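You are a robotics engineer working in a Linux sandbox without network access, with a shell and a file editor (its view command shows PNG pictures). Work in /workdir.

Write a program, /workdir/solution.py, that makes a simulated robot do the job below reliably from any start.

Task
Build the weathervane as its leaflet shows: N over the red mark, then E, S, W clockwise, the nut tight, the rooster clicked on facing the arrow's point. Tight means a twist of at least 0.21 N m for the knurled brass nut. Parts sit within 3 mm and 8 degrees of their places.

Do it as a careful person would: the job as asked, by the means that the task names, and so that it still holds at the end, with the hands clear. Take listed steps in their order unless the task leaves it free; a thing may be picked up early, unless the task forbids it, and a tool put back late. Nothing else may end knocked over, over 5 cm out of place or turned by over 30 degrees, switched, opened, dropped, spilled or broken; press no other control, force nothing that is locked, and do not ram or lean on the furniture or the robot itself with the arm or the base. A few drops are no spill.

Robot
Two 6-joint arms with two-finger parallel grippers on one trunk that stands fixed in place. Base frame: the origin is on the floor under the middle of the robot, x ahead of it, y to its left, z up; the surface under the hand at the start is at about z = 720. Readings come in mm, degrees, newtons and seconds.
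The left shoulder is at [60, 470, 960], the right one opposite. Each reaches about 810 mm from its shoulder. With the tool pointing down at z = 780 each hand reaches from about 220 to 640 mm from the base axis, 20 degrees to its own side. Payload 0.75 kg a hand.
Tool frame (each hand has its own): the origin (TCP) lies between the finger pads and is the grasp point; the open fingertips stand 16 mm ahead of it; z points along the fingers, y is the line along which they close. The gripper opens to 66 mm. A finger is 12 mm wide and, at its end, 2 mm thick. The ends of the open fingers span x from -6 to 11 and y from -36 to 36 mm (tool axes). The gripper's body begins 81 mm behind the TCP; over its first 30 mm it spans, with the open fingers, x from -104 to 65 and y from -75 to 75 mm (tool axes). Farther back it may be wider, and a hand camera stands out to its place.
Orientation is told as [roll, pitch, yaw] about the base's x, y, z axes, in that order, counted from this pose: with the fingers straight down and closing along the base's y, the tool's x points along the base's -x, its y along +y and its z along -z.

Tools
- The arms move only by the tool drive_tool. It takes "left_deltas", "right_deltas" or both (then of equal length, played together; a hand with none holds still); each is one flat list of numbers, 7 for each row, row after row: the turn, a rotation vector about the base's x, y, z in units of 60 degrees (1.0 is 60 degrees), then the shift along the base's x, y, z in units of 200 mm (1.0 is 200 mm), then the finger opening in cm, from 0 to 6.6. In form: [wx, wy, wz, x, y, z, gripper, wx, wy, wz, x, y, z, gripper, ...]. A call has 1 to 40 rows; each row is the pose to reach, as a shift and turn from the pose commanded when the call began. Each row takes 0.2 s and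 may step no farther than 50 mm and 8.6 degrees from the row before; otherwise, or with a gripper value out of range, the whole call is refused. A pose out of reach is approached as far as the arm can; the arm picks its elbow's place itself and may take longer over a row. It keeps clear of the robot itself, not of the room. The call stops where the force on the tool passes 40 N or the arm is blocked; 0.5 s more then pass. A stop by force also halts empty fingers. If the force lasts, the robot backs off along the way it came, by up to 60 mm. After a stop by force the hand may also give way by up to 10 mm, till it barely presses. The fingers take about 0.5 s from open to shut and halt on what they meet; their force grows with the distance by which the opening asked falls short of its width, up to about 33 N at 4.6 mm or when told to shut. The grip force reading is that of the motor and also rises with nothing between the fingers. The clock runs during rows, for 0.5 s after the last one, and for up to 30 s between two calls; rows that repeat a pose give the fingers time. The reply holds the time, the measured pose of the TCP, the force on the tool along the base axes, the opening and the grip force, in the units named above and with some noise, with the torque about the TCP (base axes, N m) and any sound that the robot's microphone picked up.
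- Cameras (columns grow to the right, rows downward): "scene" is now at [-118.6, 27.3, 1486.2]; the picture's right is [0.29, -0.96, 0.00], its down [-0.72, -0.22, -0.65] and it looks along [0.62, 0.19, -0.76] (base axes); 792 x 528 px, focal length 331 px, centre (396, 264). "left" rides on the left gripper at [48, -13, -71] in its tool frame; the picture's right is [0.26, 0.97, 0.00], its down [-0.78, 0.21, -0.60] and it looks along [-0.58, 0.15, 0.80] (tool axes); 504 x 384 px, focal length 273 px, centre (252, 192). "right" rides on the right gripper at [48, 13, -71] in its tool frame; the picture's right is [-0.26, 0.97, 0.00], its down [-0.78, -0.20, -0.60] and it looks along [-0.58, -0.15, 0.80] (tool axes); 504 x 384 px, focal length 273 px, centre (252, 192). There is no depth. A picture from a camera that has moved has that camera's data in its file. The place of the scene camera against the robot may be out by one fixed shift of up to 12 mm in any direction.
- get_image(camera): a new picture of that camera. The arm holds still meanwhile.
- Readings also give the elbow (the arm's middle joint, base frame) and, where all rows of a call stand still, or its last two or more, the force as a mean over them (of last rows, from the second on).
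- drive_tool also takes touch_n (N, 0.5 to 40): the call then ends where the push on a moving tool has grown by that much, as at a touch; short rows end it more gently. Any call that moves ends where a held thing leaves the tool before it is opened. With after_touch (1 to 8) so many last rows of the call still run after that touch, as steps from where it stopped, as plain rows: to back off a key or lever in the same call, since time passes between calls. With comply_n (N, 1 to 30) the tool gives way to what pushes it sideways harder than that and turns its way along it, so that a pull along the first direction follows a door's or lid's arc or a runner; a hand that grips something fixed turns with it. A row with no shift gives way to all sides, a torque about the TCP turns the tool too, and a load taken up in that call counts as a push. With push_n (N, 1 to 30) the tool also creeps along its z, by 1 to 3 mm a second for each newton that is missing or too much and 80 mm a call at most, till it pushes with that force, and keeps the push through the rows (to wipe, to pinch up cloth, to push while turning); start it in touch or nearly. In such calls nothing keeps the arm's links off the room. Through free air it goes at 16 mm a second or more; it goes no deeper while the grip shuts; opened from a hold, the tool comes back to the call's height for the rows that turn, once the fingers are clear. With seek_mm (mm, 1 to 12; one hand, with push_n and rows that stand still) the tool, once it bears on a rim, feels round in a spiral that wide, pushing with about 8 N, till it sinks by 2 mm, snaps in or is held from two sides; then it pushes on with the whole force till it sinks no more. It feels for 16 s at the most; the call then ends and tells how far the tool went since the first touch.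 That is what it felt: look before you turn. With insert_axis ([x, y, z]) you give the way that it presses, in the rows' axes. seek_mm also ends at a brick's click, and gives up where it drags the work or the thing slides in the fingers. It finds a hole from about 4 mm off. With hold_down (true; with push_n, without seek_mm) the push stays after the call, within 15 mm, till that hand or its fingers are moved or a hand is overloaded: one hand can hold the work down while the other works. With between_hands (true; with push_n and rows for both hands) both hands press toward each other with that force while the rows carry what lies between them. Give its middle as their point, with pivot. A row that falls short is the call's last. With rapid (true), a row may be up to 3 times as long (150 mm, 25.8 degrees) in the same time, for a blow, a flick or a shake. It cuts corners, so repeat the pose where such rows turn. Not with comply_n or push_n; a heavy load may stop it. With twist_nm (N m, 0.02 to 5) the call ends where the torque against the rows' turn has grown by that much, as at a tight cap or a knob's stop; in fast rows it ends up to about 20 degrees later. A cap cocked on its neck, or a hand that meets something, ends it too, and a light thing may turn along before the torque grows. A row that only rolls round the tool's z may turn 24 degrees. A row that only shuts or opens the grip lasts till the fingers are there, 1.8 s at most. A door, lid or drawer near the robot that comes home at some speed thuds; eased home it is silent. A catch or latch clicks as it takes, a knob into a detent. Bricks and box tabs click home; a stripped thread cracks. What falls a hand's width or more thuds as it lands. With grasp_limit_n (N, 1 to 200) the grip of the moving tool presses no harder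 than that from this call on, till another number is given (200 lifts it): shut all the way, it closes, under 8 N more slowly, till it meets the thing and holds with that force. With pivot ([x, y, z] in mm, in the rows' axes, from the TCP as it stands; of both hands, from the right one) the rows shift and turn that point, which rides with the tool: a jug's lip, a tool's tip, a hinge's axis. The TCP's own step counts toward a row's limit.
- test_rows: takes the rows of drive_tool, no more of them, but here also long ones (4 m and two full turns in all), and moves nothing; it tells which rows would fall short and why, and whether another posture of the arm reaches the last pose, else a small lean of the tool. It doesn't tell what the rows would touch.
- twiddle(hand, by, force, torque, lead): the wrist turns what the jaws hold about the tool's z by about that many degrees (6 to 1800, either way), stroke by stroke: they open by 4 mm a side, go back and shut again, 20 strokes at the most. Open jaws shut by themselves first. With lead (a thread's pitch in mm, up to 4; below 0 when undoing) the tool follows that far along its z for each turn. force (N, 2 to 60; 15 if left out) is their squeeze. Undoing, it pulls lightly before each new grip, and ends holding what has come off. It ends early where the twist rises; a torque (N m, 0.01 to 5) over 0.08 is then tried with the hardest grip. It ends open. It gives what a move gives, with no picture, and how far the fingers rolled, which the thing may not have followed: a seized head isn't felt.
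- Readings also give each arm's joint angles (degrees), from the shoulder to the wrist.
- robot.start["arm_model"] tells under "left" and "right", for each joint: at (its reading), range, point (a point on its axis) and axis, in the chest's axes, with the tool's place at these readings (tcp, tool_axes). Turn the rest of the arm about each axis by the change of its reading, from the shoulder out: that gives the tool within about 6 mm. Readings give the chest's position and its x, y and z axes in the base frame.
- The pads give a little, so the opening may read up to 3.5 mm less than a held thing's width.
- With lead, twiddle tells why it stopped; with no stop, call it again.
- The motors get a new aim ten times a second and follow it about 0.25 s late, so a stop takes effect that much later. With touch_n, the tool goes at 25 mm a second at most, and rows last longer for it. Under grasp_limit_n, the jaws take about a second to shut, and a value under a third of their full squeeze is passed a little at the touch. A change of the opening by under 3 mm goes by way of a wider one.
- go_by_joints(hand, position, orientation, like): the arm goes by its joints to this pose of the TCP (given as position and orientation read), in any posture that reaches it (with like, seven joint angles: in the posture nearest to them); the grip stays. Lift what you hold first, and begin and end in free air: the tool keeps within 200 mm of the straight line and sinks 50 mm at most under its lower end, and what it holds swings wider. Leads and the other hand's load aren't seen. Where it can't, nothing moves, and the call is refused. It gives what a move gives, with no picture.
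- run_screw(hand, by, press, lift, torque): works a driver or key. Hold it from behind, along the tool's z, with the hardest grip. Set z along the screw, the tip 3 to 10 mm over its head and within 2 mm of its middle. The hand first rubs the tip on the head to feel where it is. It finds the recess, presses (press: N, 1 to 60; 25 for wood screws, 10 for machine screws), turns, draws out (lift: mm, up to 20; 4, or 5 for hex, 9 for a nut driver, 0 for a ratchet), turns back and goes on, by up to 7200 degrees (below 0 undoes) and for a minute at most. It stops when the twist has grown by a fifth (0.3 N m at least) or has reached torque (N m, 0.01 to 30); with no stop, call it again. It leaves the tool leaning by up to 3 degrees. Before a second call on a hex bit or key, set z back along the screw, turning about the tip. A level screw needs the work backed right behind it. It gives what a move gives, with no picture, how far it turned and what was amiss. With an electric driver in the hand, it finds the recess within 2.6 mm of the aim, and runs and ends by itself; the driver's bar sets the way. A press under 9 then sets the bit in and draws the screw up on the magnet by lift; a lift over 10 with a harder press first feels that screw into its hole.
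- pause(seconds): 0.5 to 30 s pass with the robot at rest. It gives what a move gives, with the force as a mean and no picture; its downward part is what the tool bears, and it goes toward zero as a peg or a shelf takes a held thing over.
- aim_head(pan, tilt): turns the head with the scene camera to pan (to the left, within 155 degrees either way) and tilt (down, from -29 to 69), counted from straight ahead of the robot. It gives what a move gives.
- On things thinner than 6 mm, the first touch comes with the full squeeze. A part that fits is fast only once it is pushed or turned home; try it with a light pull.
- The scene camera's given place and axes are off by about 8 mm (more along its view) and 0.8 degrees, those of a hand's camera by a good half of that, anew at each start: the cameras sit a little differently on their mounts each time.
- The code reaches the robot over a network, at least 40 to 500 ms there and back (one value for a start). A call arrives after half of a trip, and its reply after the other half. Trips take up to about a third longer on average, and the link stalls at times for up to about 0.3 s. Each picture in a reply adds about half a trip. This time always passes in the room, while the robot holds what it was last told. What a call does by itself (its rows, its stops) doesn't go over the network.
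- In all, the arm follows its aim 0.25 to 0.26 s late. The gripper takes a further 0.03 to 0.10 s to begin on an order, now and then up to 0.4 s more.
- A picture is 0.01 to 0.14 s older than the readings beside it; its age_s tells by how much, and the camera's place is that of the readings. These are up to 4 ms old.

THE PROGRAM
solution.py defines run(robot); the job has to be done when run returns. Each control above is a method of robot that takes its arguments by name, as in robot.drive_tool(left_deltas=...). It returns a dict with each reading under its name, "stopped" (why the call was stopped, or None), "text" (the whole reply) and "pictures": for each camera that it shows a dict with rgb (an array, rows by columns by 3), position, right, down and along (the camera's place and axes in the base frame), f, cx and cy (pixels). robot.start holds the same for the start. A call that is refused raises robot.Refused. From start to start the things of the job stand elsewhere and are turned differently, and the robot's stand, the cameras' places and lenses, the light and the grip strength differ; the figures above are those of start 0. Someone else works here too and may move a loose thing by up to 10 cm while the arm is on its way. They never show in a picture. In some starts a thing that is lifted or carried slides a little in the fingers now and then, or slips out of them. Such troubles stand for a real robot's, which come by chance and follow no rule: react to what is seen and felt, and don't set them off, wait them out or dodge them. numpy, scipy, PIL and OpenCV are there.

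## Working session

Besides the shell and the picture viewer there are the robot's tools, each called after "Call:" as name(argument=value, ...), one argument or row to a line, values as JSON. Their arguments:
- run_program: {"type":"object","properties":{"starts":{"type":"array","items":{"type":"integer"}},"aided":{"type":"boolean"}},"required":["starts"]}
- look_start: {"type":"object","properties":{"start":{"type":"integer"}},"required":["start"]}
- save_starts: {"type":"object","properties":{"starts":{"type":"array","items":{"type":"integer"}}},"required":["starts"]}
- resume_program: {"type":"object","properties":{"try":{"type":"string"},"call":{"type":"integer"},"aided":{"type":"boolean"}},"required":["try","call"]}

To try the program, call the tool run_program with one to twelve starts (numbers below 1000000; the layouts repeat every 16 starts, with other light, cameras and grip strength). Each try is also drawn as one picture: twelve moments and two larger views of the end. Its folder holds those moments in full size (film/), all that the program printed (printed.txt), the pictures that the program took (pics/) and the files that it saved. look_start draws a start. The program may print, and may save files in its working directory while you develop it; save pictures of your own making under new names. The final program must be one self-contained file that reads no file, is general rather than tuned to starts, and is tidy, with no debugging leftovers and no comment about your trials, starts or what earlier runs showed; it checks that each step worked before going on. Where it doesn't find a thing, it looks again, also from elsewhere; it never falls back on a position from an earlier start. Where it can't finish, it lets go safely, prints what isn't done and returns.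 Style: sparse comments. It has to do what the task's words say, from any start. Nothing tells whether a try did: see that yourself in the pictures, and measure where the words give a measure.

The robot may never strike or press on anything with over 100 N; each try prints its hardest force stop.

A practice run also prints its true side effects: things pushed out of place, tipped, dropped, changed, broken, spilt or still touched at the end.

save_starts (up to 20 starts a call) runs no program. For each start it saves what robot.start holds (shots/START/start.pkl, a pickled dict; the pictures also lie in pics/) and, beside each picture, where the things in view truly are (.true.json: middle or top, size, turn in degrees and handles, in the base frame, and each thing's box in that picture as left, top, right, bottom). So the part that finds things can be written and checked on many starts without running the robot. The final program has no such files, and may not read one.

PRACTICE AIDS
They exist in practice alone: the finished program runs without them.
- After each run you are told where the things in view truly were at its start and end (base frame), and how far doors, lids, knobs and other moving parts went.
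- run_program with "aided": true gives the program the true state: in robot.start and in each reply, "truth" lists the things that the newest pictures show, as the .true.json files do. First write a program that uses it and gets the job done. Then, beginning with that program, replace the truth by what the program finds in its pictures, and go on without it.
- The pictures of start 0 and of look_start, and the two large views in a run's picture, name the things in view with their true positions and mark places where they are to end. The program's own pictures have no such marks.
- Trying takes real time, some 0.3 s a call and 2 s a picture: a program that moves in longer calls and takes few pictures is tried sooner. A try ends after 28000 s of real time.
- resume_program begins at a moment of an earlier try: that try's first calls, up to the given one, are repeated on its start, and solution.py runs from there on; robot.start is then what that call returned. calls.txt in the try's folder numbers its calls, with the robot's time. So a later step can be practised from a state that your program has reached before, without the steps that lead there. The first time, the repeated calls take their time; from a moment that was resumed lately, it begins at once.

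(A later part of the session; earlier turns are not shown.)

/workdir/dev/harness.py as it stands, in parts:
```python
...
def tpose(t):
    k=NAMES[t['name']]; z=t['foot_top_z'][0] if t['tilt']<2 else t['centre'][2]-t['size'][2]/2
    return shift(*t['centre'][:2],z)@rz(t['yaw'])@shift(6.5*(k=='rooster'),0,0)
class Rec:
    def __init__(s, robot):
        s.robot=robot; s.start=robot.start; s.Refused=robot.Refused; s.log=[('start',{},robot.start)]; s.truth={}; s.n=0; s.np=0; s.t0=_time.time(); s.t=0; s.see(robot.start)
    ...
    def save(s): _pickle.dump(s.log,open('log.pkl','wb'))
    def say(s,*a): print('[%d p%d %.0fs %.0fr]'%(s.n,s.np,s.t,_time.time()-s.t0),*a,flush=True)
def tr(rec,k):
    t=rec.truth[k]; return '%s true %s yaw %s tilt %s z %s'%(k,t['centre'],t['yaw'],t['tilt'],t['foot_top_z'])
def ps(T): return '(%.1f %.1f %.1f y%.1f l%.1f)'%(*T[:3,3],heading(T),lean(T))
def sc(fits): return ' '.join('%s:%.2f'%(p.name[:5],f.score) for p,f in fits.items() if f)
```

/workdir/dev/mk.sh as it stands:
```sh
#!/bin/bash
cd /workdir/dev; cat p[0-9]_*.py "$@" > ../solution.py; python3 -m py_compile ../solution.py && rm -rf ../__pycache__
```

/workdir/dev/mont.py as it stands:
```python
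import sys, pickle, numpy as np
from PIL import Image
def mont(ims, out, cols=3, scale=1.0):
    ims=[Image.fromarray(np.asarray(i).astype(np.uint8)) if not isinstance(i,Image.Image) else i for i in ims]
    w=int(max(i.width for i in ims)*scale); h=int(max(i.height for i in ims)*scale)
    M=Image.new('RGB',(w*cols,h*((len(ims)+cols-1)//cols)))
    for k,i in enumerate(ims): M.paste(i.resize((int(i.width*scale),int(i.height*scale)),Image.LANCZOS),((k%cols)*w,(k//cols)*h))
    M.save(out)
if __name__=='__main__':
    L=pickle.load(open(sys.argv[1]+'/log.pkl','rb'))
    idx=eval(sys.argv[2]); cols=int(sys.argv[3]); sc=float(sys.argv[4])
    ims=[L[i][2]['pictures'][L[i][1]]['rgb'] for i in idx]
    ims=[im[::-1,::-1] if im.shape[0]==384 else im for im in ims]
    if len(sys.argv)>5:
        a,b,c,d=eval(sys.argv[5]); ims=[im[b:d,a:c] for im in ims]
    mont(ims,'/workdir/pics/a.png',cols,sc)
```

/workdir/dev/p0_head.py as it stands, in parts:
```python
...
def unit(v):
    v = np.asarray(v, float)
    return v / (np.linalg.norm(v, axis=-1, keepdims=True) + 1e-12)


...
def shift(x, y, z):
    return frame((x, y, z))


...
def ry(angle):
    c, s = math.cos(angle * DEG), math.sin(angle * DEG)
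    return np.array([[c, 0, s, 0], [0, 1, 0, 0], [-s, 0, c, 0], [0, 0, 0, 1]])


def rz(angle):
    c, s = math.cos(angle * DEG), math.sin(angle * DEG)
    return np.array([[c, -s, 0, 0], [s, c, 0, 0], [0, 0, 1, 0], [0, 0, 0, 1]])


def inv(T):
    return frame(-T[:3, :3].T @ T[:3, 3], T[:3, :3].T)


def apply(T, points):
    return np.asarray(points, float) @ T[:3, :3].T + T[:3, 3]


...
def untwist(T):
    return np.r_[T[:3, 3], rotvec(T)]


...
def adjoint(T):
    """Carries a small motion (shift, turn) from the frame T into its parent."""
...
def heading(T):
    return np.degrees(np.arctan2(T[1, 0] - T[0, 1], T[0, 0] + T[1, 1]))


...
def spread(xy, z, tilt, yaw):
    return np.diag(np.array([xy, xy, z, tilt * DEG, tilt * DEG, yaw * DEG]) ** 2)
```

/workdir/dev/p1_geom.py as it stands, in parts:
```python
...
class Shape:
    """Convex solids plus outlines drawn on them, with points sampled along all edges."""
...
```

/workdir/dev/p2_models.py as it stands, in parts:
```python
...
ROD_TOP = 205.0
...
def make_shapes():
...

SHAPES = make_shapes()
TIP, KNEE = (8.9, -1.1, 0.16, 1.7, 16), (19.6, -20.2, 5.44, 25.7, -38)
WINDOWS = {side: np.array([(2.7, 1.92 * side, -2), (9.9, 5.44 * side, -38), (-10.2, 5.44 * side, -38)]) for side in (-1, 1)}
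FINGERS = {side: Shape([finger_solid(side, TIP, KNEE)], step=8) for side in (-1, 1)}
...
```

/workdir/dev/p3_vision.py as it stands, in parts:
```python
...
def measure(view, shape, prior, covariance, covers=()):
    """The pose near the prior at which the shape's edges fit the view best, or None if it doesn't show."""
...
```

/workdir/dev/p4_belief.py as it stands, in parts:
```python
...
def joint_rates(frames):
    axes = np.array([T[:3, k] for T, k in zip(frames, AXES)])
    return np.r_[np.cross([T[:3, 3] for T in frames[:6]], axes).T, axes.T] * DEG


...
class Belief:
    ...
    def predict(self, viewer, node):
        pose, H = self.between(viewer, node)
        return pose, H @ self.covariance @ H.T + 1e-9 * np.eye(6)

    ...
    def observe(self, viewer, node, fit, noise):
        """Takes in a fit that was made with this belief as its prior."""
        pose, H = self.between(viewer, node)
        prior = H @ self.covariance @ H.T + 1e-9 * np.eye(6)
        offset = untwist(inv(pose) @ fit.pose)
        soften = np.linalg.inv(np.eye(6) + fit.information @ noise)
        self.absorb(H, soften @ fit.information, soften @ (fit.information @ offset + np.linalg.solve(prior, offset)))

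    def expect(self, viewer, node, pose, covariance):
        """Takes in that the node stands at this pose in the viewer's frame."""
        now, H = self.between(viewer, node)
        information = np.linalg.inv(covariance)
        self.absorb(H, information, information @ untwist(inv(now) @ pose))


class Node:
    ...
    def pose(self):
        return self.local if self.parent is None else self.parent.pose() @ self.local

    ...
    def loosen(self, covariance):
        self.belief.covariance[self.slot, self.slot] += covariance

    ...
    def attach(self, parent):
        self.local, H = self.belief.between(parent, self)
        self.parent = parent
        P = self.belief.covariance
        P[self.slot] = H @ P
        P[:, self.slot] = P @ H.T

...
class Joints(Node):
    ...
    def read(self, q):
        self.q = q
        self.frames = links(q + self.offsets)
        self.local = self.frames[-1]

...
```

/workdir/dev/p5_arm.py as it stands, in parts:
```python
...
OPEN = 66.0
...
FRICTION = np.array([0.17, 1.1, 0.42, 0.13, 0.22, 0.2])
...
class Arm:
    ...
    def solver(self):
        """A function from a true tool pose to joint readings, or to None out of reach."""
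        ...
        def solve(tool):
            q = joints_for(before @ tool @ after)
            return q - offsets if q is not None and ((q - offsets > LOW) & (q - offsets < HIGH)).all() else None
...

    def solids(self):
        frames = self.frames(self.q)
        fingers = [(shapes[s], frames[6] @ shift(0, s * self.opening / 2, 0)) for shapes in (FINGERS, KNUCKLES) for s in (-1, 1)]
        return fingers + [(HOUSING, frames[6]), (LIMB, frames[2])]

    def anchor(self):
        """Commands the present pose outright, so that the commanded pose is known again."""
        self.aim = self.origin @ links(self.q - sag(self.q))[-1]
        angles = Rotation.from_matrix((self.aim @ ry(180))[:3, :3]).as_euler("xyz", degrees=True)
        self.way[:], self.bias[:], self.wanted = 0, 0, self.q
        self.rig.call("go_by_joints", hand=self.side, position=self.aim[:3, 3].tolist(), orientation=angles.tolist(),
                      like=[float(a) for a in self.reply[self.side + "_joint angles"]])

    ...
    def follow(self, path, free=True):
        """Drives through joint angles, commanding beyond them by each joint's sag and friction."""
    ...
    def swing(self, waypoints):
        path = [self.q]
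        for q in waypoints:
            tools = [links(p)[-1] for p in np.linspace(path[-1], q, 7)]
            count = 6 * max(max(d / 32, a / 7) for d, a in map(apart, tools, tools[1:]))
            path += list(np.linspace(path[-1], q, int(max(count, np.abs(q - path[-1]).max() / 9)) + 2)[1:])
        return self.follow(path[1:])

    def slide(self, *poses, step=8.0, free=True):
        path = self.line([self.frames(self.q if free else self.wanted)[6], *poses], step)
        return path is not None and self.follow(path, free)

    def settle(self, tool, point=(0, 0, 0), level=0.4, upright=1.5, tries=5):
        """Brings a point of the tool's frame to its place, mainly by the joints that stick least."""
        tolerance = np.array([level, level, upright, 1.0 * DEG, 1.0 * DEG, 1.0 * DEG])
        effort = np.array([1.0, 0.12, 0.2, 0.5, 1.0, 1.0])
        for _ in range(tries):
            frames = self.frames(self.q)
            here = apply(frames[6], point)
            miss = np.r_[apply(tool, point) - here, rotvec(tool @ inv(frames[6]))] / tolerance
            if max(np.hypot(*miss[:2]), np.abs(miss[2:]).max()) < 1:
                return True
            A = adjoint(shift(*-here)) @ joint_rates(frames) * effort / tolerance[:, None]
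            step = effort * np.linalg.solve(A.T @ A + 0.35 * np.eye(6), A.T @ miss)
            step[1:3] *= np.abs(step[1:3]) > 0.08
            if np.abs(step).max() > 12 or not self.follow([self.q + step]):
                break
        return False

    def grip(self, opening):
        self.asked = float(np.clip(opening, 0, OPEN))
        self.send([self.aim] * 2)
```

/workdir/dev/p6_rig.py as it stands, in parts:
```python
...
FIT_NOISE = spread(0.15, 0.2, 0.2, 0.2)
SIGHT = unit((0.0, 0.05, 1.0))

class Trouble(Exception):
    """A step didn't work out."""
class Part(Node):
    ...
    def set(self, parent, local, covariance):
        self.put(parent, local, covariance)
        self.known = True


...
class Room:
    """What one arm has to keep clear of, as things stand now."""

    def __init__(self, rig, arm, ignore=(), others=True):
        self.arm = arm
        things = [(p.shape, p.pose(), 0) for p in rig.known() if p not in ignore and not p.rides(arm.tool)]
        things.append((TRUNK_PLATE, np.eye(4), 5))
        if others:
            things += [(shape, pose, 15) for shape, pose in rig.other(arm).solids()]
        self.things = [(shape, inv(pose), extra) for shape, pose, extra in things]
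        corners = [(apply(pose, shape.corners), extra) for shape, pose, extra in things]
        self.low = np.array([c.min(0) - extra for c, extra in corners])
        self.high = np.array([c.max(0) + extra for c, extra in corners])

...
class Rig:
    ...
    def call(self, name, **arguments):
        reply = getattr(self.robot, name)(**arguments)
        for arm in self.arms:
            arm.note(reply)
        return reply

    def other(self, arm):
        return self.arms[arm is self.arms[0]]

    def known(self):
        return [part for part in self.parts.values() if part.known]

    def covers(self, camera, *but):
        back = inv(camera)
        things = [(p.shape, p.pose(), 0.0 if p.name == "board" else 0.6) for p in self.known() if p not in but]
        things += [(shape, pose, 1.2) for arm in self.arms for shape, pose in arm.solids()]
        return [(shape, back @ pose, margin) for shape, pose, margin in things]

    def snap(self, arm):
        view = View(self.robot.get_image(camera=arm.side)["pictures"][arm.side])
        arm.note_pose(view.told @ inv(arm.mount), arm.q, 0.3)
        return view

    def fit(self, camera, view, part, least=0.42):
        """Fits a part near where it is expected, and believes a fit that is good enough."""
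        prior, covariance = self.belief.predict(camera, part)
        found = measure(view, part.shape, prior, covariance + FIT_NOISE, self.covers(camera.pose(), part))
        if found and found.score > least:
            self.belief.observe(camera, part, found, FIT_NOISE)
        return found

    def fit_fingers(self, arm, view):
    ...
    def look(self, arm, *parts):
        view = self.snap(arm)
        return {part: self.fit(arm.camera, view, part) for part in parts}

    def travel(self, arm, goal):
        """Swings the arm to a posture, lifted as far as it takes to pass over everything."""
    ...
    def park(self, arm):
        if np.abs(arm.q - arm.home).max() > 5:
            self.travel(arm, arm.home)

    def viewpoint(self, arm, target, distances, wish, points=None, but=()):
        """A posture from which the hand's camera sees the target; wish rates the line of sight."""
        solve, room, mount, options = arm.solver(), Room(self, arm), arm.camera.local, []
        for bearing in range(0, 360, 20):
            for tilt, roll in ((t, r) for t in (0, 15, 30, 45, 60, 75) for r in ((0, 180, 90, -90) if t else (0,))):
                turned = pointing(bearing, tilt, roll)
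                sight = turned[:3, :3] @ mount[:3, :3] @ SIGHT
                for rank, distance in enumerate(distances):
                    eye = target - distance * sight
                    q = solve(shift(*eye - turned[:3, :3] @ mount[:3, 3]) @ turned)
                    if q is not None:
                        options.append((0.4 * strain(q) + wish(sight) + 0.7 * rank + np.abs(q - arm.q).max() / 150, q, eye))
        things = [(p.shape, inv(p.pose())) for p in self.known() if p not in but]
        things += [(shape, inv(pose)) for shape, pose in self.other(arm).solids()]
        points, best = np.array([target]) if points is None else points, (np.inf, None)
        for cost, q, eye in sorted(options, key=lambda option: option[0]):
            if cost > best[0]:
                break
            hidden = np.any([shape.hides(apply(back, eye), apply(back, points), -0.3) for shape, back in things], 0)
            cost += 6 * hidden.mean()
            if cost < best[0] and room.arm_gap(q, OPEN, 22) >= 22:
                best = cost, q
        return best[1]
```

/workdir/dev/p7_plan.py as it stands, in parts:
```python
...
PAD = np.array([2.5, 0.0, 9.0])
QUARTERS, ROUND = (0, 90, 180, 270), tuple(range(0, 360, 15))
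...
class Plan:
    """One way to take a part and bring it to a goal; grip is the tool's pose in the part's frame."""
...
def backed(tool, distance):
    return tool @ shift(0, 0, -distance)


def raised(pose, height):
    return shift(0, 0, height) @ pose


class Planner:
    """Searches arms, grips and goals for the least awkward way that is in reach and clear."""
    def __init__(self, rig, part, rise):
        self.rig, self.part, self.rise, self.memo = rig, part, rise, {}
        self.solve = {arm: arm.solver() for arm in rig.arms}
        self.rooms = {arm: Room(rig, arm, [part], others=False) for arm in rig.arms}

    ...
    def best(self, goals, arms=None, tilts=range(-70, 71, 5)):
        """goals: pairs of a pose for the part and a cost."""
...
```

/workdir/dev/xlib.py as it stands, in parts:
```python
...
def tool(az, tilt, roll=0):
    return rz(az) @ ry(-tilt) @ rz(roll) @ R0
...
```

```bash
cd /workdir/dev; python3 - <<'E'
s=open('p5_arm.py').read()
s=s.replace('''    def solids(self):
        frames = self.frames(self.q)
''','''    def solids(self, q=None):
        frames = self.frames(self.q if q is None else q)
''')
s=s.replace('''    def grip(self, opening):''','''    def relax(self):
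        """Stops pushing: commands the pose at which the arm now stands."""
        self.way[:] = 0
        self.follow([self.q])

    def grip(self, opening):''')
open('p5_arm.py','w').write(s)
s=open('p6_rig.py').read()
s=s.replace('''def __init__(self, rig, arm, ignore=(), others=True):''','''def __init__(self, rig, arm, ignore=(), others=(None,)):''')
s=s.replace('''        if others:
            things += [(shape, pose, 15) for shape, pose in rig.other(arm).solids()]
''','''        things += [(shape, pose, 15) for q in others for shape, pose in rig.other(arm).solids(q)]
''')
s=s.replace('''    def fit(self, camera, view, part, least=0.42):
        """Fits a part near where it is expected, and believes a fit that is good enough."""
        prior, covariance = self.belief.predict(camera, part)
        found = measure(view, part.shape, prior, covariance + FIT_NOISE, self.covers(camera.pose(), part))
        if found and found.score > least:
            self.belief.observe(camera, part, found, FIT_NOISE)
        return found
''','''    def fit(self, camera, view, part, least=0.42, shape=None):
        """Fits a part (or a piece of it) near where it is expected, and believes a fit that is good enough."""
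        shape = shape or part.shape
        centred = adjoint(shift(*shape.points.mean(0)))
        noise = centred @ FIT_NOISE @ centred.T
        prior, covariance = self.belief.predict(camera, part)
        found = measure(view, shape, prior, covariance + noise, self.covers(camera.pose(), part))
        if found and found.score > least:
            self.belief.observe(camera, part, found, noise)
        return found
''')
s=s.replace('''    def viewpoint(self, arm, target, distances, wish, points=None, but=()):''','''    def viewpoint(self, arm, target, distances, wish, points=None, but=(), others=(None,)):''')
s=s.replace("arm.solver(), Room(self, arm), arm.camera.local, []","arm.solver(), Room(self, arm, others=others), arm.camera.local, []")
s=s.replace("SIGHT = unit((0.0, 0.05, 1.0))","SIGHT = unit((0.0, 0.25, 1.0))")
open('p6_rig.py','w').write(s)
s=open('p7_plan.py').read()
s=s.replace("others=False","others=()")
open('p7_plan.py','w').write(s)
s=open('p2_models.py').read()
s=s.replace('''SHAPES = make_shapes()
''','''SHAPES = make_shapes()
ROD = Shape(SHAPES["base"].solids[1:], step=1.0)
''')
open('p2_models.py','w').write(s)
E
cat >> harness.py <<'E'
def mark(rec,rig,label,extra=None):
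    N=rig.belief.nodes; ix=lambda n:None if n is None else N.index(n)
    S=dict(n=rec.n,start=rec.start,P=rig.belief.covariance,nodes=[(ix(n.parent),n.local) for n in N],truth=rec.truth,extra=extra,
        parts={k:{a:v for a,v in vars(p).items() if a not in('belief','parent','local','slot','shape')} for k,p in rig.parts.items()},
        arms=[dict(offsets=a.joints.offsets,q=a.q,held=a.held and a.held.name,v={k:getattr(a,k) for k in('asked','opening','way','bias','band','aim','wanted','reply')}) for a in rig.arms])
    _pickle.dump(S,open('ck_%s.pkl'%label,'wb')); rec.say('== mark',label)
def restore(rec,path):
    S=_pickle.load(open(path,'rb')); rec.start=S['start']; rec.n=S['n']; rec.truth=S['truth']; rig=Rig(rec); N=rig.belief.nodes
    rig.belief.covariance=S['P']
    for n,(p,l) in zip(N,S['nodes']): n.parent=None if p is None else N[p]; n.local=l
    for k,v in S['parts'].items(): vars(rig.parts[k]).update(v)
    for a,d in zip(rig.arms,S['arms']):
        a.joints.offsets=d['offsets']; a.joints.read(d['q']); a.held=d['held'] and rig.parts[d['held']]; vars(a).update(d['v'])
    rig.extra=S['extra']
    return rig
def d6(T): return untwist(T)*[1,1,1,57.3,57.3,57.3]
E
cat > e4.py <<'E'
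def boot(rec):
    rig=Rig(rec)
    for a in rig.arms: a.anchor()
    for a in rig.arms: a.swing([a.home])
    rec.get_image(camera='scene')
    for k,t in rec.truth.items(): rig.parts[k].set(None,tpose(t),spread(5,.3,.2,1.5) if t['tilt']<2 else spread(5,3,8,5))
    P=rig.parts; base=P['base']; board=P['board']
    for a in rig.arms:
        for k,(tgt,az,el,d) in enumerate((('base',0,55,300),('base',40,35,230),('base',-50,65,230),('cupola' if a.sign>0 else 'W',20,50,200),('cross' if a.sign>0 else 'rooster',-70,60,200))):
            t=apply(P[tgt].pose(),(0,0,30)); b=np.degrees(np.arctan2(*(t-a.origin[:3,3])[1::-1]))+az*a.sign
            want=apply(rz(b)@ry(el),(1,0,0))
            q=rig.viewpoint(a,t,(d,),lambda s:12*(1-s@want),but=[P[tgt]])
            rig.travel(a,q); v=rig.snap(a)
            f={p:rig.fit(a.camera,v,p) for p in [board,base]+[p for p in rig.known() if p not in (base,board)]}
            ff=rig.fit_fingers(a,v) if k>0 else None
        print(a.joints.offsets,d6(inv(a.mount)@a.camera.local),d6(inv(a.origin)@a.stand.pose()))
        rig.park(a)
    return rig
def take(rec,rig,part,plan,lift=30):
    a=plan.arm; tool=lambda b=0:backed(part.pose()@plan.grip,b)
    rig.park(rig.other(a)); a.asked=plan.opening
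    rig.travel(a,a.solver()(tool(45))); n=rec.n
    s1=sc(rig.look(a,part))
    a.slide(tool(14)); a.settle(tool(14),PAD,1.2,2.5,3)
    a.slide(tool(),step=5); a.settle(tool(),PAD,1.0,1.0,4)
    e=d6(inv(a.tool.pose())@tool())
    a.grip(0); o=a.opening
    part.attach(a.tool); part.loosen(spread(1,.7,2,3)); a.held=part
    if lift: a.slide(raised(a.tool.pose(),lift),step=6)
    rec.say('took',part.name,a.side,'tilt',plan.tilt,s1,'err',e[:3],'calls',rec.n-n,'open',o,a.opening,sc(rig.look(a,part)),'in hand',d6(plan.grip@part.local))
def let_go(rec,rig,part,plan,host,cov):
    a=plan.arm; a.relax(); part.attach(host); a.held=None
    a.grip(plan.release); part.loosen(cov); a.slide(backed(a.tool.pose(),45),step=12)
def move_base(rec,rig,goal):
    base=rig.parts['base']; plan=Planner(rig,base,10).best([(goal,0)]); a=plan.arm
    take(rec,rig,base,plan,0)
    a.slide(raised(goal,8)@inv(base.local),step=10,free=False)
    let_go(rec,rig,base,plan,None,spread(2,1,1,2))
    rig.belief.expect(None,base,shift(*base.pose()[:2,3],729)@rz(heading(base.pose())),spread(50,.3,.1,50))
    rec.say('base left',sc(rig.look(a,base)),tr(rec,'base'),ps(base.pose()))
def watch(rec,rig,worker,target,way):
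    o=rig.other(worker); y=worker.tool.pose()[:3,1]
    pts=target+np.array([(0,0,0),(0,0,-12),(0,0,-25),(0,0,-40)])
    q=rig.viewpoint(o,target,(170,220,280),lambda s:3*(1-abs(s@y))+3*s[2]**2,pts,but=[rig.parts['base']],others=[None]+way)
    o.asked=OPEN; rig.travel(o,q); return o
def both(rec,rig,a,o,part,host,shape=None):
    out=[]
    for c in (o,a):
        v=rig.snap(c); f={host:rig.fit(c.camera,v,host),part:rig.fit(c.camera,v,part)}
        r=rig.fit(c.camera,v,host,shape=shape) if shape else None
        out.append(sc(f)+(' rod:%.2f'%r.score if r else ''))
    return ' | '.join(out)
def stack(rec,rig,name,z,turns,tilts=range(-70,71,5),last=-3):
    part=rig.parts[name]; base=rig.parts['base']
    plan=Planner(rig,part,ROD_TOP+20-z).best([(base.pose()@shift(0,0,z)@rz(t),0) for t in turns],tilts=tilts); a=plan.arm
    seat=inv(base.pose())@plan.goal
    take(rec,rig,part,plan)
    at=lambda h:base.pose()@shift(0,0,h-z)@seat@inv(part.local)
    rel=lambda:d6(inv(base.pose()@seat)@part.pose())+[0,0,z,0,0,0]
    rig.travel(a,a.solver()(at(ROD_TOP+20)))
    o=watch(rec,rig,a,apply(base.pose(),(0,0,ROD_TOP)),[a.solver()(at(h)) for h in np.linspace(z,ROD_TOP,4)])
    r0=rel(); rec.say('over',r0,both(rec,rig,a,o,part,base,ROD),rel())
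    a.slide(at(ROD_TOP+7),step=5); ok=a.settle(at(ROD_TOP+7),part.local[:3,3],0.6,3)
    r0=rel(); rec.say('near',ok,r0,both(rec,rig,a,o,part,base,ROD),rel())
    for h in (175,155,z+last) if name!='nut' else (188,178):
        if h>=z+last or name=='nut':
            a.slide(at(h),step=5 if h>z+5 else 8,free=False); r0=rel()
            ok=a.settle(at(h),part.local[:3,3],0.3,3) if h==175 else None
            rec.say('down',h,r0,ok,rel(),a.reply[a.side+'_force'])
            if rel()[2]>max(h,z)+5: 
                rec.say('blocked',both(rec,rig,a,o,part,base,ROD),rel(),tr(rec,name)); raise Trouble('blocked')
    let_go(rec,rig,part,plan,base,spread(.7,2,1,3))
    rec.say('left',both(rec,rig,a,o,part,base),rel(),tr(rec,name),tr(rec,'base'))
E
cat > m.py <<'E'
def run(robot):
    rec=Rec(robot)
    try:
        rig=boot(rec); mark(rec,rig,'boot')
        move_base(rec,rig,shift(348,28,729)@rz(-90)); mark(rec,rig,'base')
        for name,z,turns in (('cupola',18,QUARTERS),('roof',70,QUARTERS),('large ball',104,ROUND),('cross',132,QUARTERS),('small ball',148,ROUND)):
            stack(rec,rig,name,z,turns); mark(rec,rig,name[:5])
    finally: rec.save()
E
./mk.sh harness.py e4.py m.py
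```

```text
(no output)
```

Call:
run_program(
  starts=[0],
  aided=true,
)

```text
start 0: the program crashed; ended at 143 s after 67 calls; force stops 0; side effects: vane cupola is still touched; vane cupola does not stay where it was left; picture: runs/013_start0/film.png
truly, at the start (base frame, mm): weathervane base middle [490.0, 10.0, 831.0], turned -90.0 degrees; louvred cupola middle [555.0, 114.0, 755.0], turned 0.0 degrees; copper roof middle [555.0, 253.0, 746.0], turned -91.0 degrees; large copper ball middle [504.0, 182.0, 743.0], turned -177.0 degrees; compass cross middle [370.0, 180.0, 737.0], turned -90.0 degrees; small copper ball middle [267.0, -187.0, 730.0], turned -33.0 degrees; north letter middle [323.0, -120.0, 754.0], turned -90.0 degrees; east letter middle [385.0, -190.0, 754.0], turned -90.0 degrees; south letter middle [323.0, -190.0, 754.0], turned -90.0 degrees; west letter middle [385.0, -120.0, 754.0], turned -90.0 degrees; vane arrow middle [519.0, -204.0, 746.0], turned 76.0 degrees; knurled brass nut middle [351.0, -69.0, 736.0], turned -78.0 degrees; painted rooster middle [460.0, -149.0, 777.0], turned -90.0 degrees; grey parts board middle [420.0, 10.0, 730.0], turned -90.0 degrees
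truly, at the end (base frame, mm): weathervane base middle [364.0, 16.0, 831.0], turned -93.0 degrees; louvred cupola middle [365.0, 15.0, 922.0], turned -3.0 degrees; copper roof middle [555.0, 253.0, 746.0], turned -91.0 degrees; large copper ball middle [504.0, 182.0, 743.0], turned -177.0 degrees; compass cross middle [370.0, 180.0, 737.0], turned -90.0 degrees; small copper ball middle [267.0, -187.0, 730.0], turned -33.0 degrees; north letter middle [323.0, -120.0, 754.0], turned -90.0 degrees; east letter middle [385.0, -190.0, 754.0], turned -90.0 degrees; south letter middle [323.0, -190.0, 754.0], turned -90.0 degrees; west letter middle [385.0, -120.0, 754.0], turned -90.0 degrees; vane arrow middle [519.0, -204.0, 746.0], turned 76.0 degrees; knurled brass nut middle [351.0, -69.0, 736.0], turned -78.0 degrees; painted rooster middle [460.0, -149.0, 777.0], turned -90.0 degrees; grey parts board middle [420.0, 10.0, 730.0], turned -90.0 degrees; single flag base middle [640.0, 125.0, 741.0], turned -90.0 degrees; stickless flag middle [784.0, -127.0, 721.0]
[ 1.3 -0.4 -0.1 -3.8  3.5 -1.4] [ 5.3  2.  -2.2 -0.1 -0.3 -0.1] [11.3  2.6  1.3  0.   0.6  0. ]
[ 0.3  0.5 -0.4  0.1 -0.3  0.6] [ 3.   0.9 -8.2  0.4  0.   0.5] [ 1.2 -1.4  1.2  0.2  0.   0. ]
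[27 p11 64s 87r] == mark boot
[34 p13 79s 108r] took base right tilt 50 base:0.65 err [-0.1  0.4  0.6] calls 5 open 7.7 7.7 base:0.67 in hand [ 0.   0.9 -0.7  0.1  0.1  0.1]
[39 p14 87s 126r] base left base:0.66 base true [364.0, 17.0, 831.0] yaw -93.0 tilt 0 z [729.0, 934.0] (365.4 15.9 729.3 y-92.1 l0.0)
[39 p14 87s 126r] == mark base
[47 p16 108s 154r] took cupola left tilt 50 cupol:0.91 err [-0.3  0.8  0.2] calls 5 open 55.2 55.2 cupol:0.87 in hand [-0.9 -0.1  0.2 -0.2  0.7  0.1]
[52 p18 128s 180r] over [ -1.2  -1.5 224.2   0.1   0.1  -0. ] base:0.69 cupol:0.85 rod:0.70 | base:0.80 cupol:0.82 rod:0.76 [  2.1  -0.6 223.2   0.3  -0.    0.4]
[58 p20 133s 190r] near True [  0.1  -0.2 209.2   0.   -0.2  -0. ] base:0.66 cupol:0.78 rod:0.66 | base:0.67 cupol:0.78 rod:0.66 [ -1.1  -0.2 209.1   0.   -0.7   0.4]
[64 p20 141s 198r] down 175 [  0.7   0.5 177.5   0.1  -0.3   0.1] False [ -0.2   0.5 174.6   0.1   0.3  -0.1] [-1.7, 2.4, 1.1]
[65 p20 143s 201r] down 155 [  1.2  -1.7 166.6  -0.6  -0.8  -0.2] None [  1.2  -1.7 166.6  -0.6  -0.8  -0.2] [-4.1, 5.4, 11.5]
[67 p22 143s 204r] blocked base:0.74 cupol:0.78 rod:0.79 | base:0.95 cupol:0.78 rod:0.95 [  1.9  -1.6 165.8  -0.9  -0.9  -0.2] cupola true [365.0, 15.0, 922.0] yaw -3.0 tilt 1 z [895.0, 948.0]
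Traceback (most recent call last):
  File "solution.py", line 1235, in run
    stack(rec,rig,name,z,turns); mark(rec,rig,name[:5])
    ~~~~~^^^^^^^^^^^^^^^^^^^^^^
  File "solution.py", line 1226, in stack
    rec.say('blocked',both(rec,rig,a,o,part,base,ROD),rel(),tr(rec,name)); raise Trouble('blocked')
                                                                           ^^^^^^^^^^^^^^^^^^^^^^^^
<run_path>.Trouble: blocked
```

```bash
cd /workdir; cat > dev/show.py <<'E'
import sys,glob
sys.path.insert(0,'/workdir/dev')
from mont import mont
from PIL import Image
d=glob.glob('/workdir/runs/%s*'%sys.argv[1])[0]
fs=[f for f in sorted(glob.glob(d+'/pics/*.png'),key=lambda f:int(f.split('/')[-1].split('_')[0]))]
sel=eval('fs[%s]'%sys.argv[2]) if ':' in sys.argv[2] else [f for n in eval('[%s]'%sys.argv[2]) for f in fs if int(f.split('/')[-1].split('_')[0])==n]
print([f.split('/')[-1] for f in sel])
ims=[Image.open(f).rotate(0 if 'scene' in f else 180) for f in sel]
if len(sys.argv)>5: ims=[i.crop(eval(sys.argv[5])) for i in ims]
mont(ims,'/workdir/pics/a.png',int(sys.argv[3]) if len(sys.argv)>3 else 3,float(sys.argv[4]) if len(sys.argv)>4 else .9)
E
python3 dev/show.py 013 -8: 3 0.95
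```

```text
['056_left.png', '062_left.png', '067_right.png', '068_left.png', '074_right.png', '075_left.png', '084_right.png', '085_left.png']
```

View /workdir/pics/a.png

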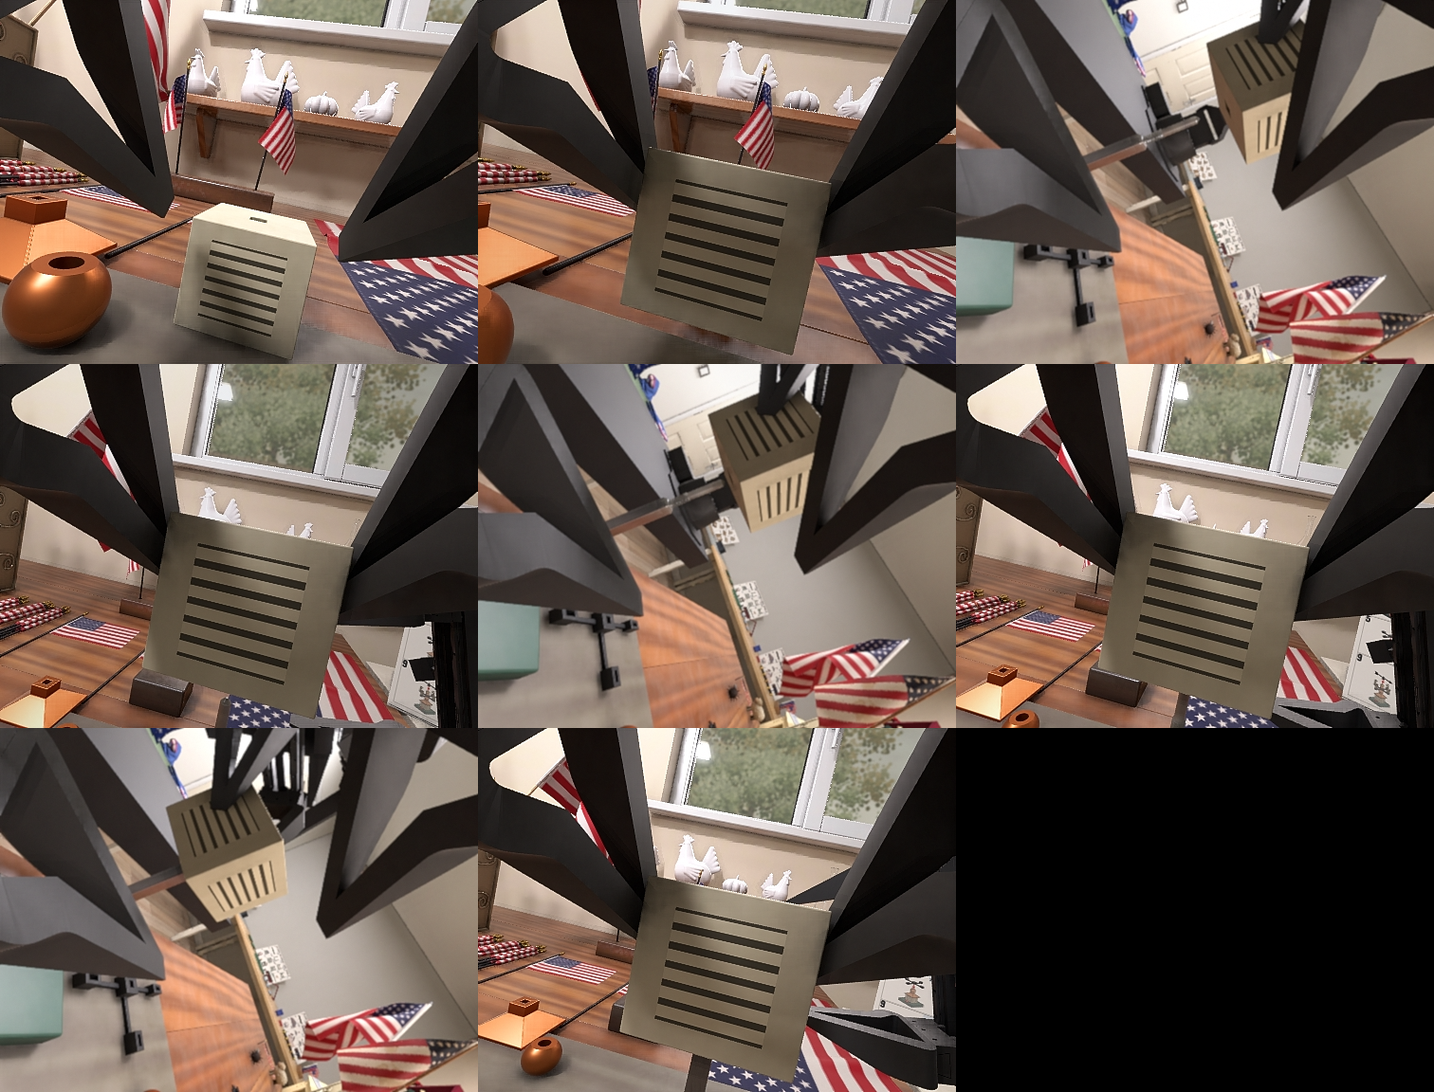

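```bash
cd /workdir/dev; python3 - <<'E'
s=open('e4.py').read()
i=s.index("    for h in (175,155")
s=s[:i]+'''    a.slide(at(178),step=5,free=False); rec.say('in',rel(),both(rec,rig,a,o,part,base,ROD),rel())
    mark(rec,rig,name[:3]+'178',dict(seat=seat,grip=plan.grip,side=a.side,name=name,z=z))
    return a,o,part,base,at,rel
'''
open('e4.py','w').write(s)
E
cat > m.py <<'E'
def run(robot):
    rec=Rec(robot)
    try:
        rig=restore(rec,'/workdir/runs/013_start0/ck_base.pkl')
        a,o,part,base,at,rel=stack(rec,rig,'cupola',18,QUARTERS)
        for h in (176,174,172,170,168,166,164,162,160):
            a.slide(at(h),step=5,free=False); rec.say(h,rel(),(a.q-a.wanted)*10,a.way,a.reply['left_force'])
        rec.say(both(rec,rig,a,o,part,base,ROD),rel())
        r=rig.call('drive_tool',left_deltas=[0,0,0,0,0,0,0]*2,push_n=8,seek_mm=3,insert_axis=[0,0,-1]); print(r['text'][:600])
        rec.say(rel(),both(rec,rig,a,o,part,base,ROD),rel(),tr(rec,'cupola'),tr(rec,'base'))
        a.anchor(); rec.say('anch',rel())
    finally: rec.save()
E
./mk.sh harness.py e4.py m.py
```

```text
(no output)
```

Call:
resume_program(
  try="013_start0",
  call=39,
  aided=true,
)

```text
start 0: the program ran to its end; ended at 158 s after 38 calls; force stops 0; side effects: vane cupola is still touched; picture: runs/014_start0/film.png
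truly, at the start (base frame, mm): weathervane base middle [490.0, 10.0, 831.0], turned -90.0 degrees; louvred cupola middle [555.0, 114.0, 755.0], turned 0.0 degrees; copper roof middle [555.0, 253.0, 746.0], turned -91.0 degrees; large copper ball middle [504.0, 182.0, 743.0], turned -177.0 degrees; compass cross middle [370.0, 180.0, 737.0], turned -90.0 degrees; small copper ball middle [267.0, -187.0, 730.0], turned -33.0 degrees; north letter middle [323.0, -120.0, 754.0], turned -90.0 degrees; east letter middle [385.0, -190.0, 754.0], turned -90.0 degrees; south letter middle [323.0, -190.0, 754.0], turned -90.0 degrees; west letter middle [385.0, -120.0, 754.0], turned -90.0 degrees; vane arrow middle [519.0, -204.0, 746.0], turned 76.0 degrees; knurled brass nut middle [351.0, -69.0, 736.0], turned -78.0 degrees; painted rooster middle [460.0, -149.0, 777.0], turned -90.0 degrees; grey parts board middle [420.0, 10.0, 730.0], turned -90.0 degrees
truly, at the end (base frame, mm): weathervane base middle [363.0, 17.0, 831.0], turned -93.0 degrees; louvred cupola middle [363.0, 17.0, 838.0], turned -3.0 degrees; copper roof middle [555.0, 253.0, 746.0], turned -91.0 degrees; large copper ball middle [504.0, 182.0, 743.0], turned -177.0 degrees; compass cross middle [370.0, 180.0, 737.0], turned -90.0 degrees; small copper ball middle [267.0, -187.0, 730.0], turned -33.0 degrees; north letter middle [323.0, -120.0, 754.0], turned -90.0 degrees; east letter middle [385.0, -190.0, 754.0], turned -90.0 degrees; south letter middle [323.0, -190.0, 754.0], turned -90.0 degrees; west letter middle [385.0, -120.0, 754.0], turned -90.0 degrees; vane arrow middle [519.0, -204.0, 746.0], turned 76.0 degrees; knurled brass nut middle [351.0, -69.0, 736.0], turned -78.0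 degrees; painted rooster middle [460.0, -149.0, 777.0], turned -90.0 degrees; grey parts board middle [420.0, 10.0, 730.0], turned -90.0 degrees; single flag base middle [640.0, 125.0, 741.0], turned -90.0 degrees; stickless flag middle [784.0, -127.0, 721.0]
   0. ]
[62 p8 133s 74r] in [ -0.2  -0.  178.4   0.2   0.   -0. ] base:0.69 cupol:0.77 rod:0.68 | base:0.94 cupol:0.80 rod:0.95 [  0.1  -0.2 177.3   0.1  -0.1   0.1]
[62 p8 133s 74r] == mark cup178
[63 p8 135s 76r] 176 [  0.4   0.1 176.3   0.1  -0.1   0.1] [ 0.   1.  -1.9 -0.2  2.1  1.1] [-0.3  1.   1.   1.  -1.  -1. ] [0.2, -4.2, 3.7]
[64 p8 136s 78r] 174 [  0.2   0.6 174.6   0.1  -0.1   0.1] [-0.1 -0.1 -0.5  0.3  2.2  0.5] [-0.2  1.   1.   1.  -1.  -1. ] [0.9, -4.2, 4.9]
[65 p8 137s 79r] 172 [  0.4   0.9 172.1   0.1  -0.1   0. ] [ 0.2 -0.4  1.3  1.5  0.6 -0.6] [-0.2  1.   1.   1.  -1.  -1. ] [1.4, -6.0, 3.8]
[66 p8 138s 81r] 170 [  0.2   0.8 171.    0.1  -0.1   0. ] [-0.1 -1.1  0.5  0.9  1.7  0.5] [-0.1  1.   1.   1.  -1.  -1. ] [1.0, -4.3, 4.8]
[67 p8 139s 83r] 168 [  0.6   0.6 168.    0.2  -0.2   0.1] [-0.   1.1 -0.8  1.5  2.4 -0.5] [-0.1  1.   1.   1.  -1.  -1. ] [0.7, -4.2, 4.7]
[68 p8 140s 85r] 166 [  0.1   0.1 166.6  -0.1  -0.1  -0. ] [-0.1 -1.1  1.1  1.1 -0.6 -0.8] [-0.  1.  1.  1. -1. -1.] [-1.4, -3.4, 3.6]
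[69 p8 141s 87r] 164 [ -0.3   0.  164.6   0.   -0.   -0.1] [-0.3 -1.   0.4 -0.2  0.1  0.8] [ 0.  1.  1.  1. -1. -1.] [-0.4, -4.0, 4.9]
[70 p8 142s 89r] 162 [ -0.4  -0.1 162.6   0.    0.1  -0.1] [-0.1 -0.9 -0.4 -1.5  0.2  2. ] [ 0.1  1.   1.   1.  -1.  -1. ] [0.4, -5.1, 4.9]
[71 p8 143s 90r] 160 [ -0.1  -0.2 160.8   0.    0.1  -0. ] [ 0.1 -0.7 -0.9 -1.4  0.4  2.3] [ 0.1  1.   1.   1.  -1.  -1. ] [-0.6, -5.0, 4.4]
[73 p10 143s 94r] base:0.73 cupol:0.79 rod:0.83 | base:0.95 cupol:0.79 rod:0.95 [  0.1   0.1 160.4  -0.   -0.   -0. ]
t: 155.9
left_position: [324.7, -5.5, 854.2]
left_orientation: [0.6, -53.3, -10.0]
left_force: [-1.5, -3.0, 3.4]
left_mean force: [-1.2, -3.85, 4.38]
left_moment: [0.19, -0.06, 0.32]
left_opening: 55.0
left_grip_force: 32.8
left_joint angles: [76.6, 37.3, 0.0, 91.7, -69.8, 52.0, 113.9]
left_elbow: [113.4, 247.9, 1163.9]
right_position: [429.9, -32.3, 919.1]
right_orientation: [-74.6, 0.2, 169.9]
right_force: [-1.5, -1.1, 2.6]
right_mean force: [-1.87, -1.6, 2.81]
right_moment: [-0.04, 0.04, 0.06]
right_opening: 66.0
right_grip_force: 0.1
right_joint angles: [36.5, 31.3, 0.0, 104.1, 115.3, 47.1
[76 p12 156s 133r] [ 0.7  0.2 82.4  0.2 -1.1 -0.1] base:0.66 cupol:0.86 rod:0.62 | base:0.76 cupol:0.91 rod:0.73 [ 1.1  0.2 82.  -0.2 -0.8 -0.1] cupola true [363.0, 17.0, 838.0] yaw -2.0 tilt 1 z [812.0, 865.0] base true [363.0, 17.0, 831.0] yaw -93.0 tilt 0 z [729.0, 934.0]
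[77 p12 158s 137r] anch [ 0.8  0.1 81.9  0.1 -0.7 -0.3]
```

```bash
cd /workdir/dev; sed -n '38,42p;60,64p' ../runs/014_start0/calls.txt; python3 - <<'E'
s=open('p5_arm.py').read()
old=s[s.index("            A = adjoint(shift(*-here))"):s.index("            if np.abs(step).max() > 12")]
new='''            A, ease = adjoint(shift(*-here)) @ joint_rates(frames) / tolerance[:, None], effort
            for _ in range(3):
                step = ease * np.linalg.solve((A * ease).T @ (A * ease) + 0.35 * np.eye(6), (A * ease).T @ miss)
                ease = np.where((step * self.way < 0) & (FRICTION > 0.4), 0.3 * effort, ease)
            step[1:3] *= np.abs(step[1:3]) > np.where(step * self.way < 0, 0.15, 0.03)[1:3]
'''
s=s.replace(old,new)
open('p5_arm.py','w').write(s)
s=open('e4.py').read()
i=s.index("    a.slide(at(ROD_TOP+7),step=5)")
s=s[:i]+'''    a.slide(at(ROD_TOP+8),step=5); ok=a.settle(at(ROD_TOP+6),part.local[:3,3],0.7,4)
    r0=rel(); rec.say('near',ok,r0,both(rec,rig,a,o,part,base,ROD),rel())
    if name=='nut':
        a.slide(at(190),step=4,free=False); a.settle(at(188),part.local[:3,3],0.4,4); rec.say('in',rel(),both(rec,rig,a,o,part,base,ROD),rel())
        for h in (184,180,177): a.slide(at(h),step=2,free=False); rec.say(h,rel())
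        rec.say('on',both(rec,rig,a,o,part,base,ROD),rel(),tr(rec,name))
        mark(rec,rig,'nut',dict(seat=seat,grip=plan.grip,side=a.side,name=name,z=z)); return
    a.slide(at(176),step=4,free=False); rec.say('in',rel(),both(rec,rig,a,o,part,base,ROD),rel())
    finish(rec,rig,plan,part,seat,z)
def finish(rec,rig,plan,part,seat,z,seek=True):
    a=plan.arm; o=rig.other(a); base=rig.parts['base']
    at=lambda h:base.pose()@shift(0,0,h-z)@seat@inv(part.local)
    rel=lambda:d6(inv(base.pose()@seat)@part.pose())+[0,0,z,0,0,0]
    for k in range(4):
        a.slide(at(170),step=3,free=False); ok=a.settle(at(168.5),part.local[:3,3],0.35,3,4); r0=rel()
        a.slide(at(160),step=2,free=False); rec.say('peck',ok,r0,rel())
        if rel()[2]<163: break
        a.slide(at(174),step=4,free=False); rec.say(both(rec,rig,a,o,part,base,ROD),rel())
    else: raise Trouble('blocked')
    a.slide(at(z-3),step=6,free=False); rec.say('down',rel(),a.reply[a.side+'_force'])
    let_go(rec,rig,part,plan,base,spread(.7,2,1,3))
    rec.say('left',both(rec,rig,a,o,part,base),rel(),tr(rec,part.name),tr(rec,'base'))
def revive(rig,width):
    x=rig.extra; a=[a for a in rig.arms if a.side==x['side']][0]
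    return Plan(a,x['grip'],width,0,None),rig.parts[x['name']],x['seat'],x['z']
'''
open('e4.py','w').write(s)
E
cat > m.py <<'E'
def run(robot):
    rec=Rec(robot)
    try:
        rig=restore(rec,'/workdir/runs/014_start0/ck_cup178.pkl'); plan,part,seat,z=revive(rig,56); a=plan.arm; base=rig.parts['base']; o=rig.other(a)
        at=lambda h,x=0,y=0:base.pose()@shift(x,y,h-z)@seat@inv(part.local)
        rel=lambda:d6(inv(base.pose()@seat)@part.pose())+[0,0,z,0,0,0]
        for x,y in ((1.3,-1.3),(-1.2,0),(0,1.2)):
            a.slide(at(172,x,y),step=3,free=False); a.settle(at(169,x,y),part.local[:3,3],0.35,3,4); r0=rel(); a.slide(at(162,x,y),step=2,free=False); rec.say('off',r0,rel())
            if rel()[2]>164:
                r=rig.call('drive_tool',left_deltas=[0,0,0,0,0,0,0]*2,push_n=4,seek_mm=3,insert_axis=[0,0,-1]); print([l for l in r['text'].split('\n') if not l.startswith(('left','right','chest','head'))],[k for k in r if not k.startswith(('left','right'))])
                rec.say('sought',rel(),both(rec,rig,a,o,part,base,ROD),rel(),tr(rec,'cupola'))
                a.anchor()
            a.slide(at(176),step=6,free=False); rec.say('up',rel())
        finish(rec,rig,plan,part,seat,z); mark(rec,rig,'cupol')
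        for name,z,turns in (('roof',70,QUARTERS),('large ball',104,ROUND),('cross',132,QUARTERS),('small ball',148,ROUND)):
            stack(rec,rig,name,z,turns); mark(rec,rig,name[:5])
    finally: rec.save()
E
./mk.sh harness.py e4.py m.py
```

```text
38 85.9 s drive_tool
39 86.0 s get_image
40 95.3 s drive_tool
41 100.6 s drive_tool
42 100.7 s get_image
60 132.9 s drive_tool
61 133.1 s get_image
62 133.4 s get_image
63 134.7 s drive_tool
64 135.7 s drive_tool
```

Call:
resume_program(
  try="014_start0",
  call=62,
  aided=true,
)

```text
start 0: the program crashed; ended at 296 s after 91 calls; force stops 0; side effects: vane roof is still touched; picture: runs/015_start0/film.png
truly, at the start (base frame, mm): weathervane base middle [490.0, 10.0, 831.0], turned -90.0 degrees; louvred cupola middle [555.0, 114.0, 755.0], turned 0.0 degrees; copper roof middle [555.0, 253.0, 746.0], turned -91.0 degrees; large copper ball middle [504.0, 182.0, 743.0], turned -177.0 degrees; compass cross middle [370.0, 180.0, 737.0], turned -90.0 degrees; small copper ball middle [267.0, -187.0, 730.0], turned -33.0 degrees; north letter middle [323.0, -120.0, 754.0], turned -90.0 degrees; east letter middle [385.0, -190.0, 754.0], turned -90.0 degrees; south letter middle [323.0, -190.0, 754.0], turned -90.0 degrees; west letter middle [385.0, -120.0, 754.0], turned -90.0 degrees; vane arrow middle [519.0, -204.0, 746.0], turned 76.0 degrees; knurled brass nut middle [351.0, -69.0, 736.0], turned -78.0 degrees; painted rooster middle [460.0, -149.0, 777.0], turned -90.0 degrees; grey parts board middle [420.0, 10.0, 730.0], turned -90.0 degrees
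truly, at the end (base frame, mm): weathervane base middle [363.0, 17.0, 831.0], turned -93.0 degrees; louvred cupola middle [363.0, 17.0, 775.0], turned -3.0 degrees; copper roof middle [362.0, 16.0, 920.0], turned -2.0 degrees; large copper ball middle [504.0, 182.0, 743.0], turned -177.0 degrees; compass cross middle [370.0, 180.0, 737.0], turned -90.0 degrees; small copper ball middle [267.0, -187.0, 730.0], turned -33.0 degrees; north letter middle [323.0, -120.0, 754.0], turned -90.0 degrees; east letter middle [385.0, -190.0, 754.0], turned -90.0 degrees; south letter middle [323.0, -190.0, 754.0], turned -90.0 degrees; west letter middle [385.0, -120.0, 754.0], turned -90.0 degrees; vane arrow middle [519.0, -204.0, 746.0], turned 76.0 degrees; knurled brass nut middle [351.0, -69.0, 736.0], turned -78.0 degrees; painted rooster middle [460.0, -149.0, 777.0], turned -90.0 degrees; grey parts board middle [420.0, 10.0, 730.0], turned -90.0 degrees; single flag base middle [640.0, 125.0, 741.0], turned -90.0 degrees
72.6   0.4   0.4  -0. ]
[97 p6 206s 173r] peck True [ -0.1  -0.  166.5  -0.   -0.    0. ] [  0.3   0.2 160.5  -0.1  -0.1   0.2]
[98 p6 212s 186r] down [ 0.6 -0.4 19.  -0.  -0.1 -0.4] [-6.3, 15.5, 10.4]
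[103 p8 216s 196r] left base:0.74 cupol:0.86 | base:0.82 cupol:0.84 [ 0.4  0.1 18.2  0.5 -0.2 -0.3] cupola true [363.0, 17.0, 775.0] yaw -3.0 tilt 0 z [749.0, 801.0] base true [362.0, 17.0, 831.0] yaw -93.0 tilt 0 z [729.0, 934.0]
[103 p8 216s 196r] == mark cupol
[112 p10 246s 233r] took roof left tilt 35 roof:0.80 err [ 0.3  0.4 -0.2] calls 5 open 20.9 20.9 roof:0.82 in hand [-0.5  0.1 -0.8  0.3  0.4 -0.5]
[116 p12 259s 251r] over [  0.3   0.1 223.9   0.1  -0.1   0.1] base:0.68 roof:0.81 rod:0.78 | roof:0.78 [  0.1   0.6 223.6   0.1  -0.    0.3]
[121 p14 263s 259r] near True [ -0.1   0.6 210.2   0.1   0.3   0. ] base:0.68 roof:0.80 rod:0.78 | roof:0.79 [ -0.4   0.6 209.5   0.1   0.4   0.2]
[124 p16 266s 265r] in [  1.4   0.3 176.8  -0.2  -0.3   0.4] base:0.66 roof:0.76 rod:0.79 | roof:0.80 [  1.2   0.8 175.7  -0.3  -0.4   0.5]
[130 p16 273s 276r] peck False [ -0.6  -0.3 166.7  -0.    0.1  -0.4] [  1.1   0.4 164.3  -0.2  -0.2  -0. ]
[133 p18 275s 281r] base:0.66 roof:0.84 rod:0.79 | roof:0.79 [ -0.    0.8 173.9  -0.1   0.1   0.3]
[137 p18 281s 288r] peck True [ -0.1   0.1 170.   -0.3   0.    0.1] [  0.8  -0.5 165.9  -0.3  -0.3  -0. ]
[140 p20 282s 294r] base:0.66 roof:0.84 rod:0.78 | roof:0.79 [ -0.8   0.2 173.6  -0.   -0.   -0.1]
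[143 p20 287s 303r] peck True [  0.3  -0.1 171.4   0.   -0.1   0.1] [  1.3  -0.3 165.7  -0.1  -0.4   0. ]
[146 p22 288s 309r] base:0.67 roof:0.84 rod:0.78 | roof:0.79 [ -0.9   0.2 172.    0.1   0.1  -0.3]
[150 p22 294s 319r] peck True [  0.2   0.1 168.8   0.1  -0.2  -0.1] [  1.3   1.2 164.2   0.3  -0.4  -0.2]
[153 p24 296s 324r] base:0.66 roof:0.84 rod:0.76 | roof:0.80 [ -0.4   1.1 172.3   0.    0.2   0.4]
Traceback (most recent call last):
  File "solution.py", line 1260, in run
    stack(rec,rig,name,z,turns); mark(rec,rig,name[:5])
    ~~~~~^^^^^^^^^^^^^^^^^^^^^^
  File "solution.py", line 1228, in stack
    finish(rec,rig,plan,part,seat,z)
    ~~~~~~^^^^^^^^^^^^^^^^^^^^^^^^^^
  File "solution.py", line 1238, in finish
    else: raise Trouble('blocked')
          ^^^^^^^^^^^^^^^^^^^^^^^^
<run_path>.Trouble: blocked
```

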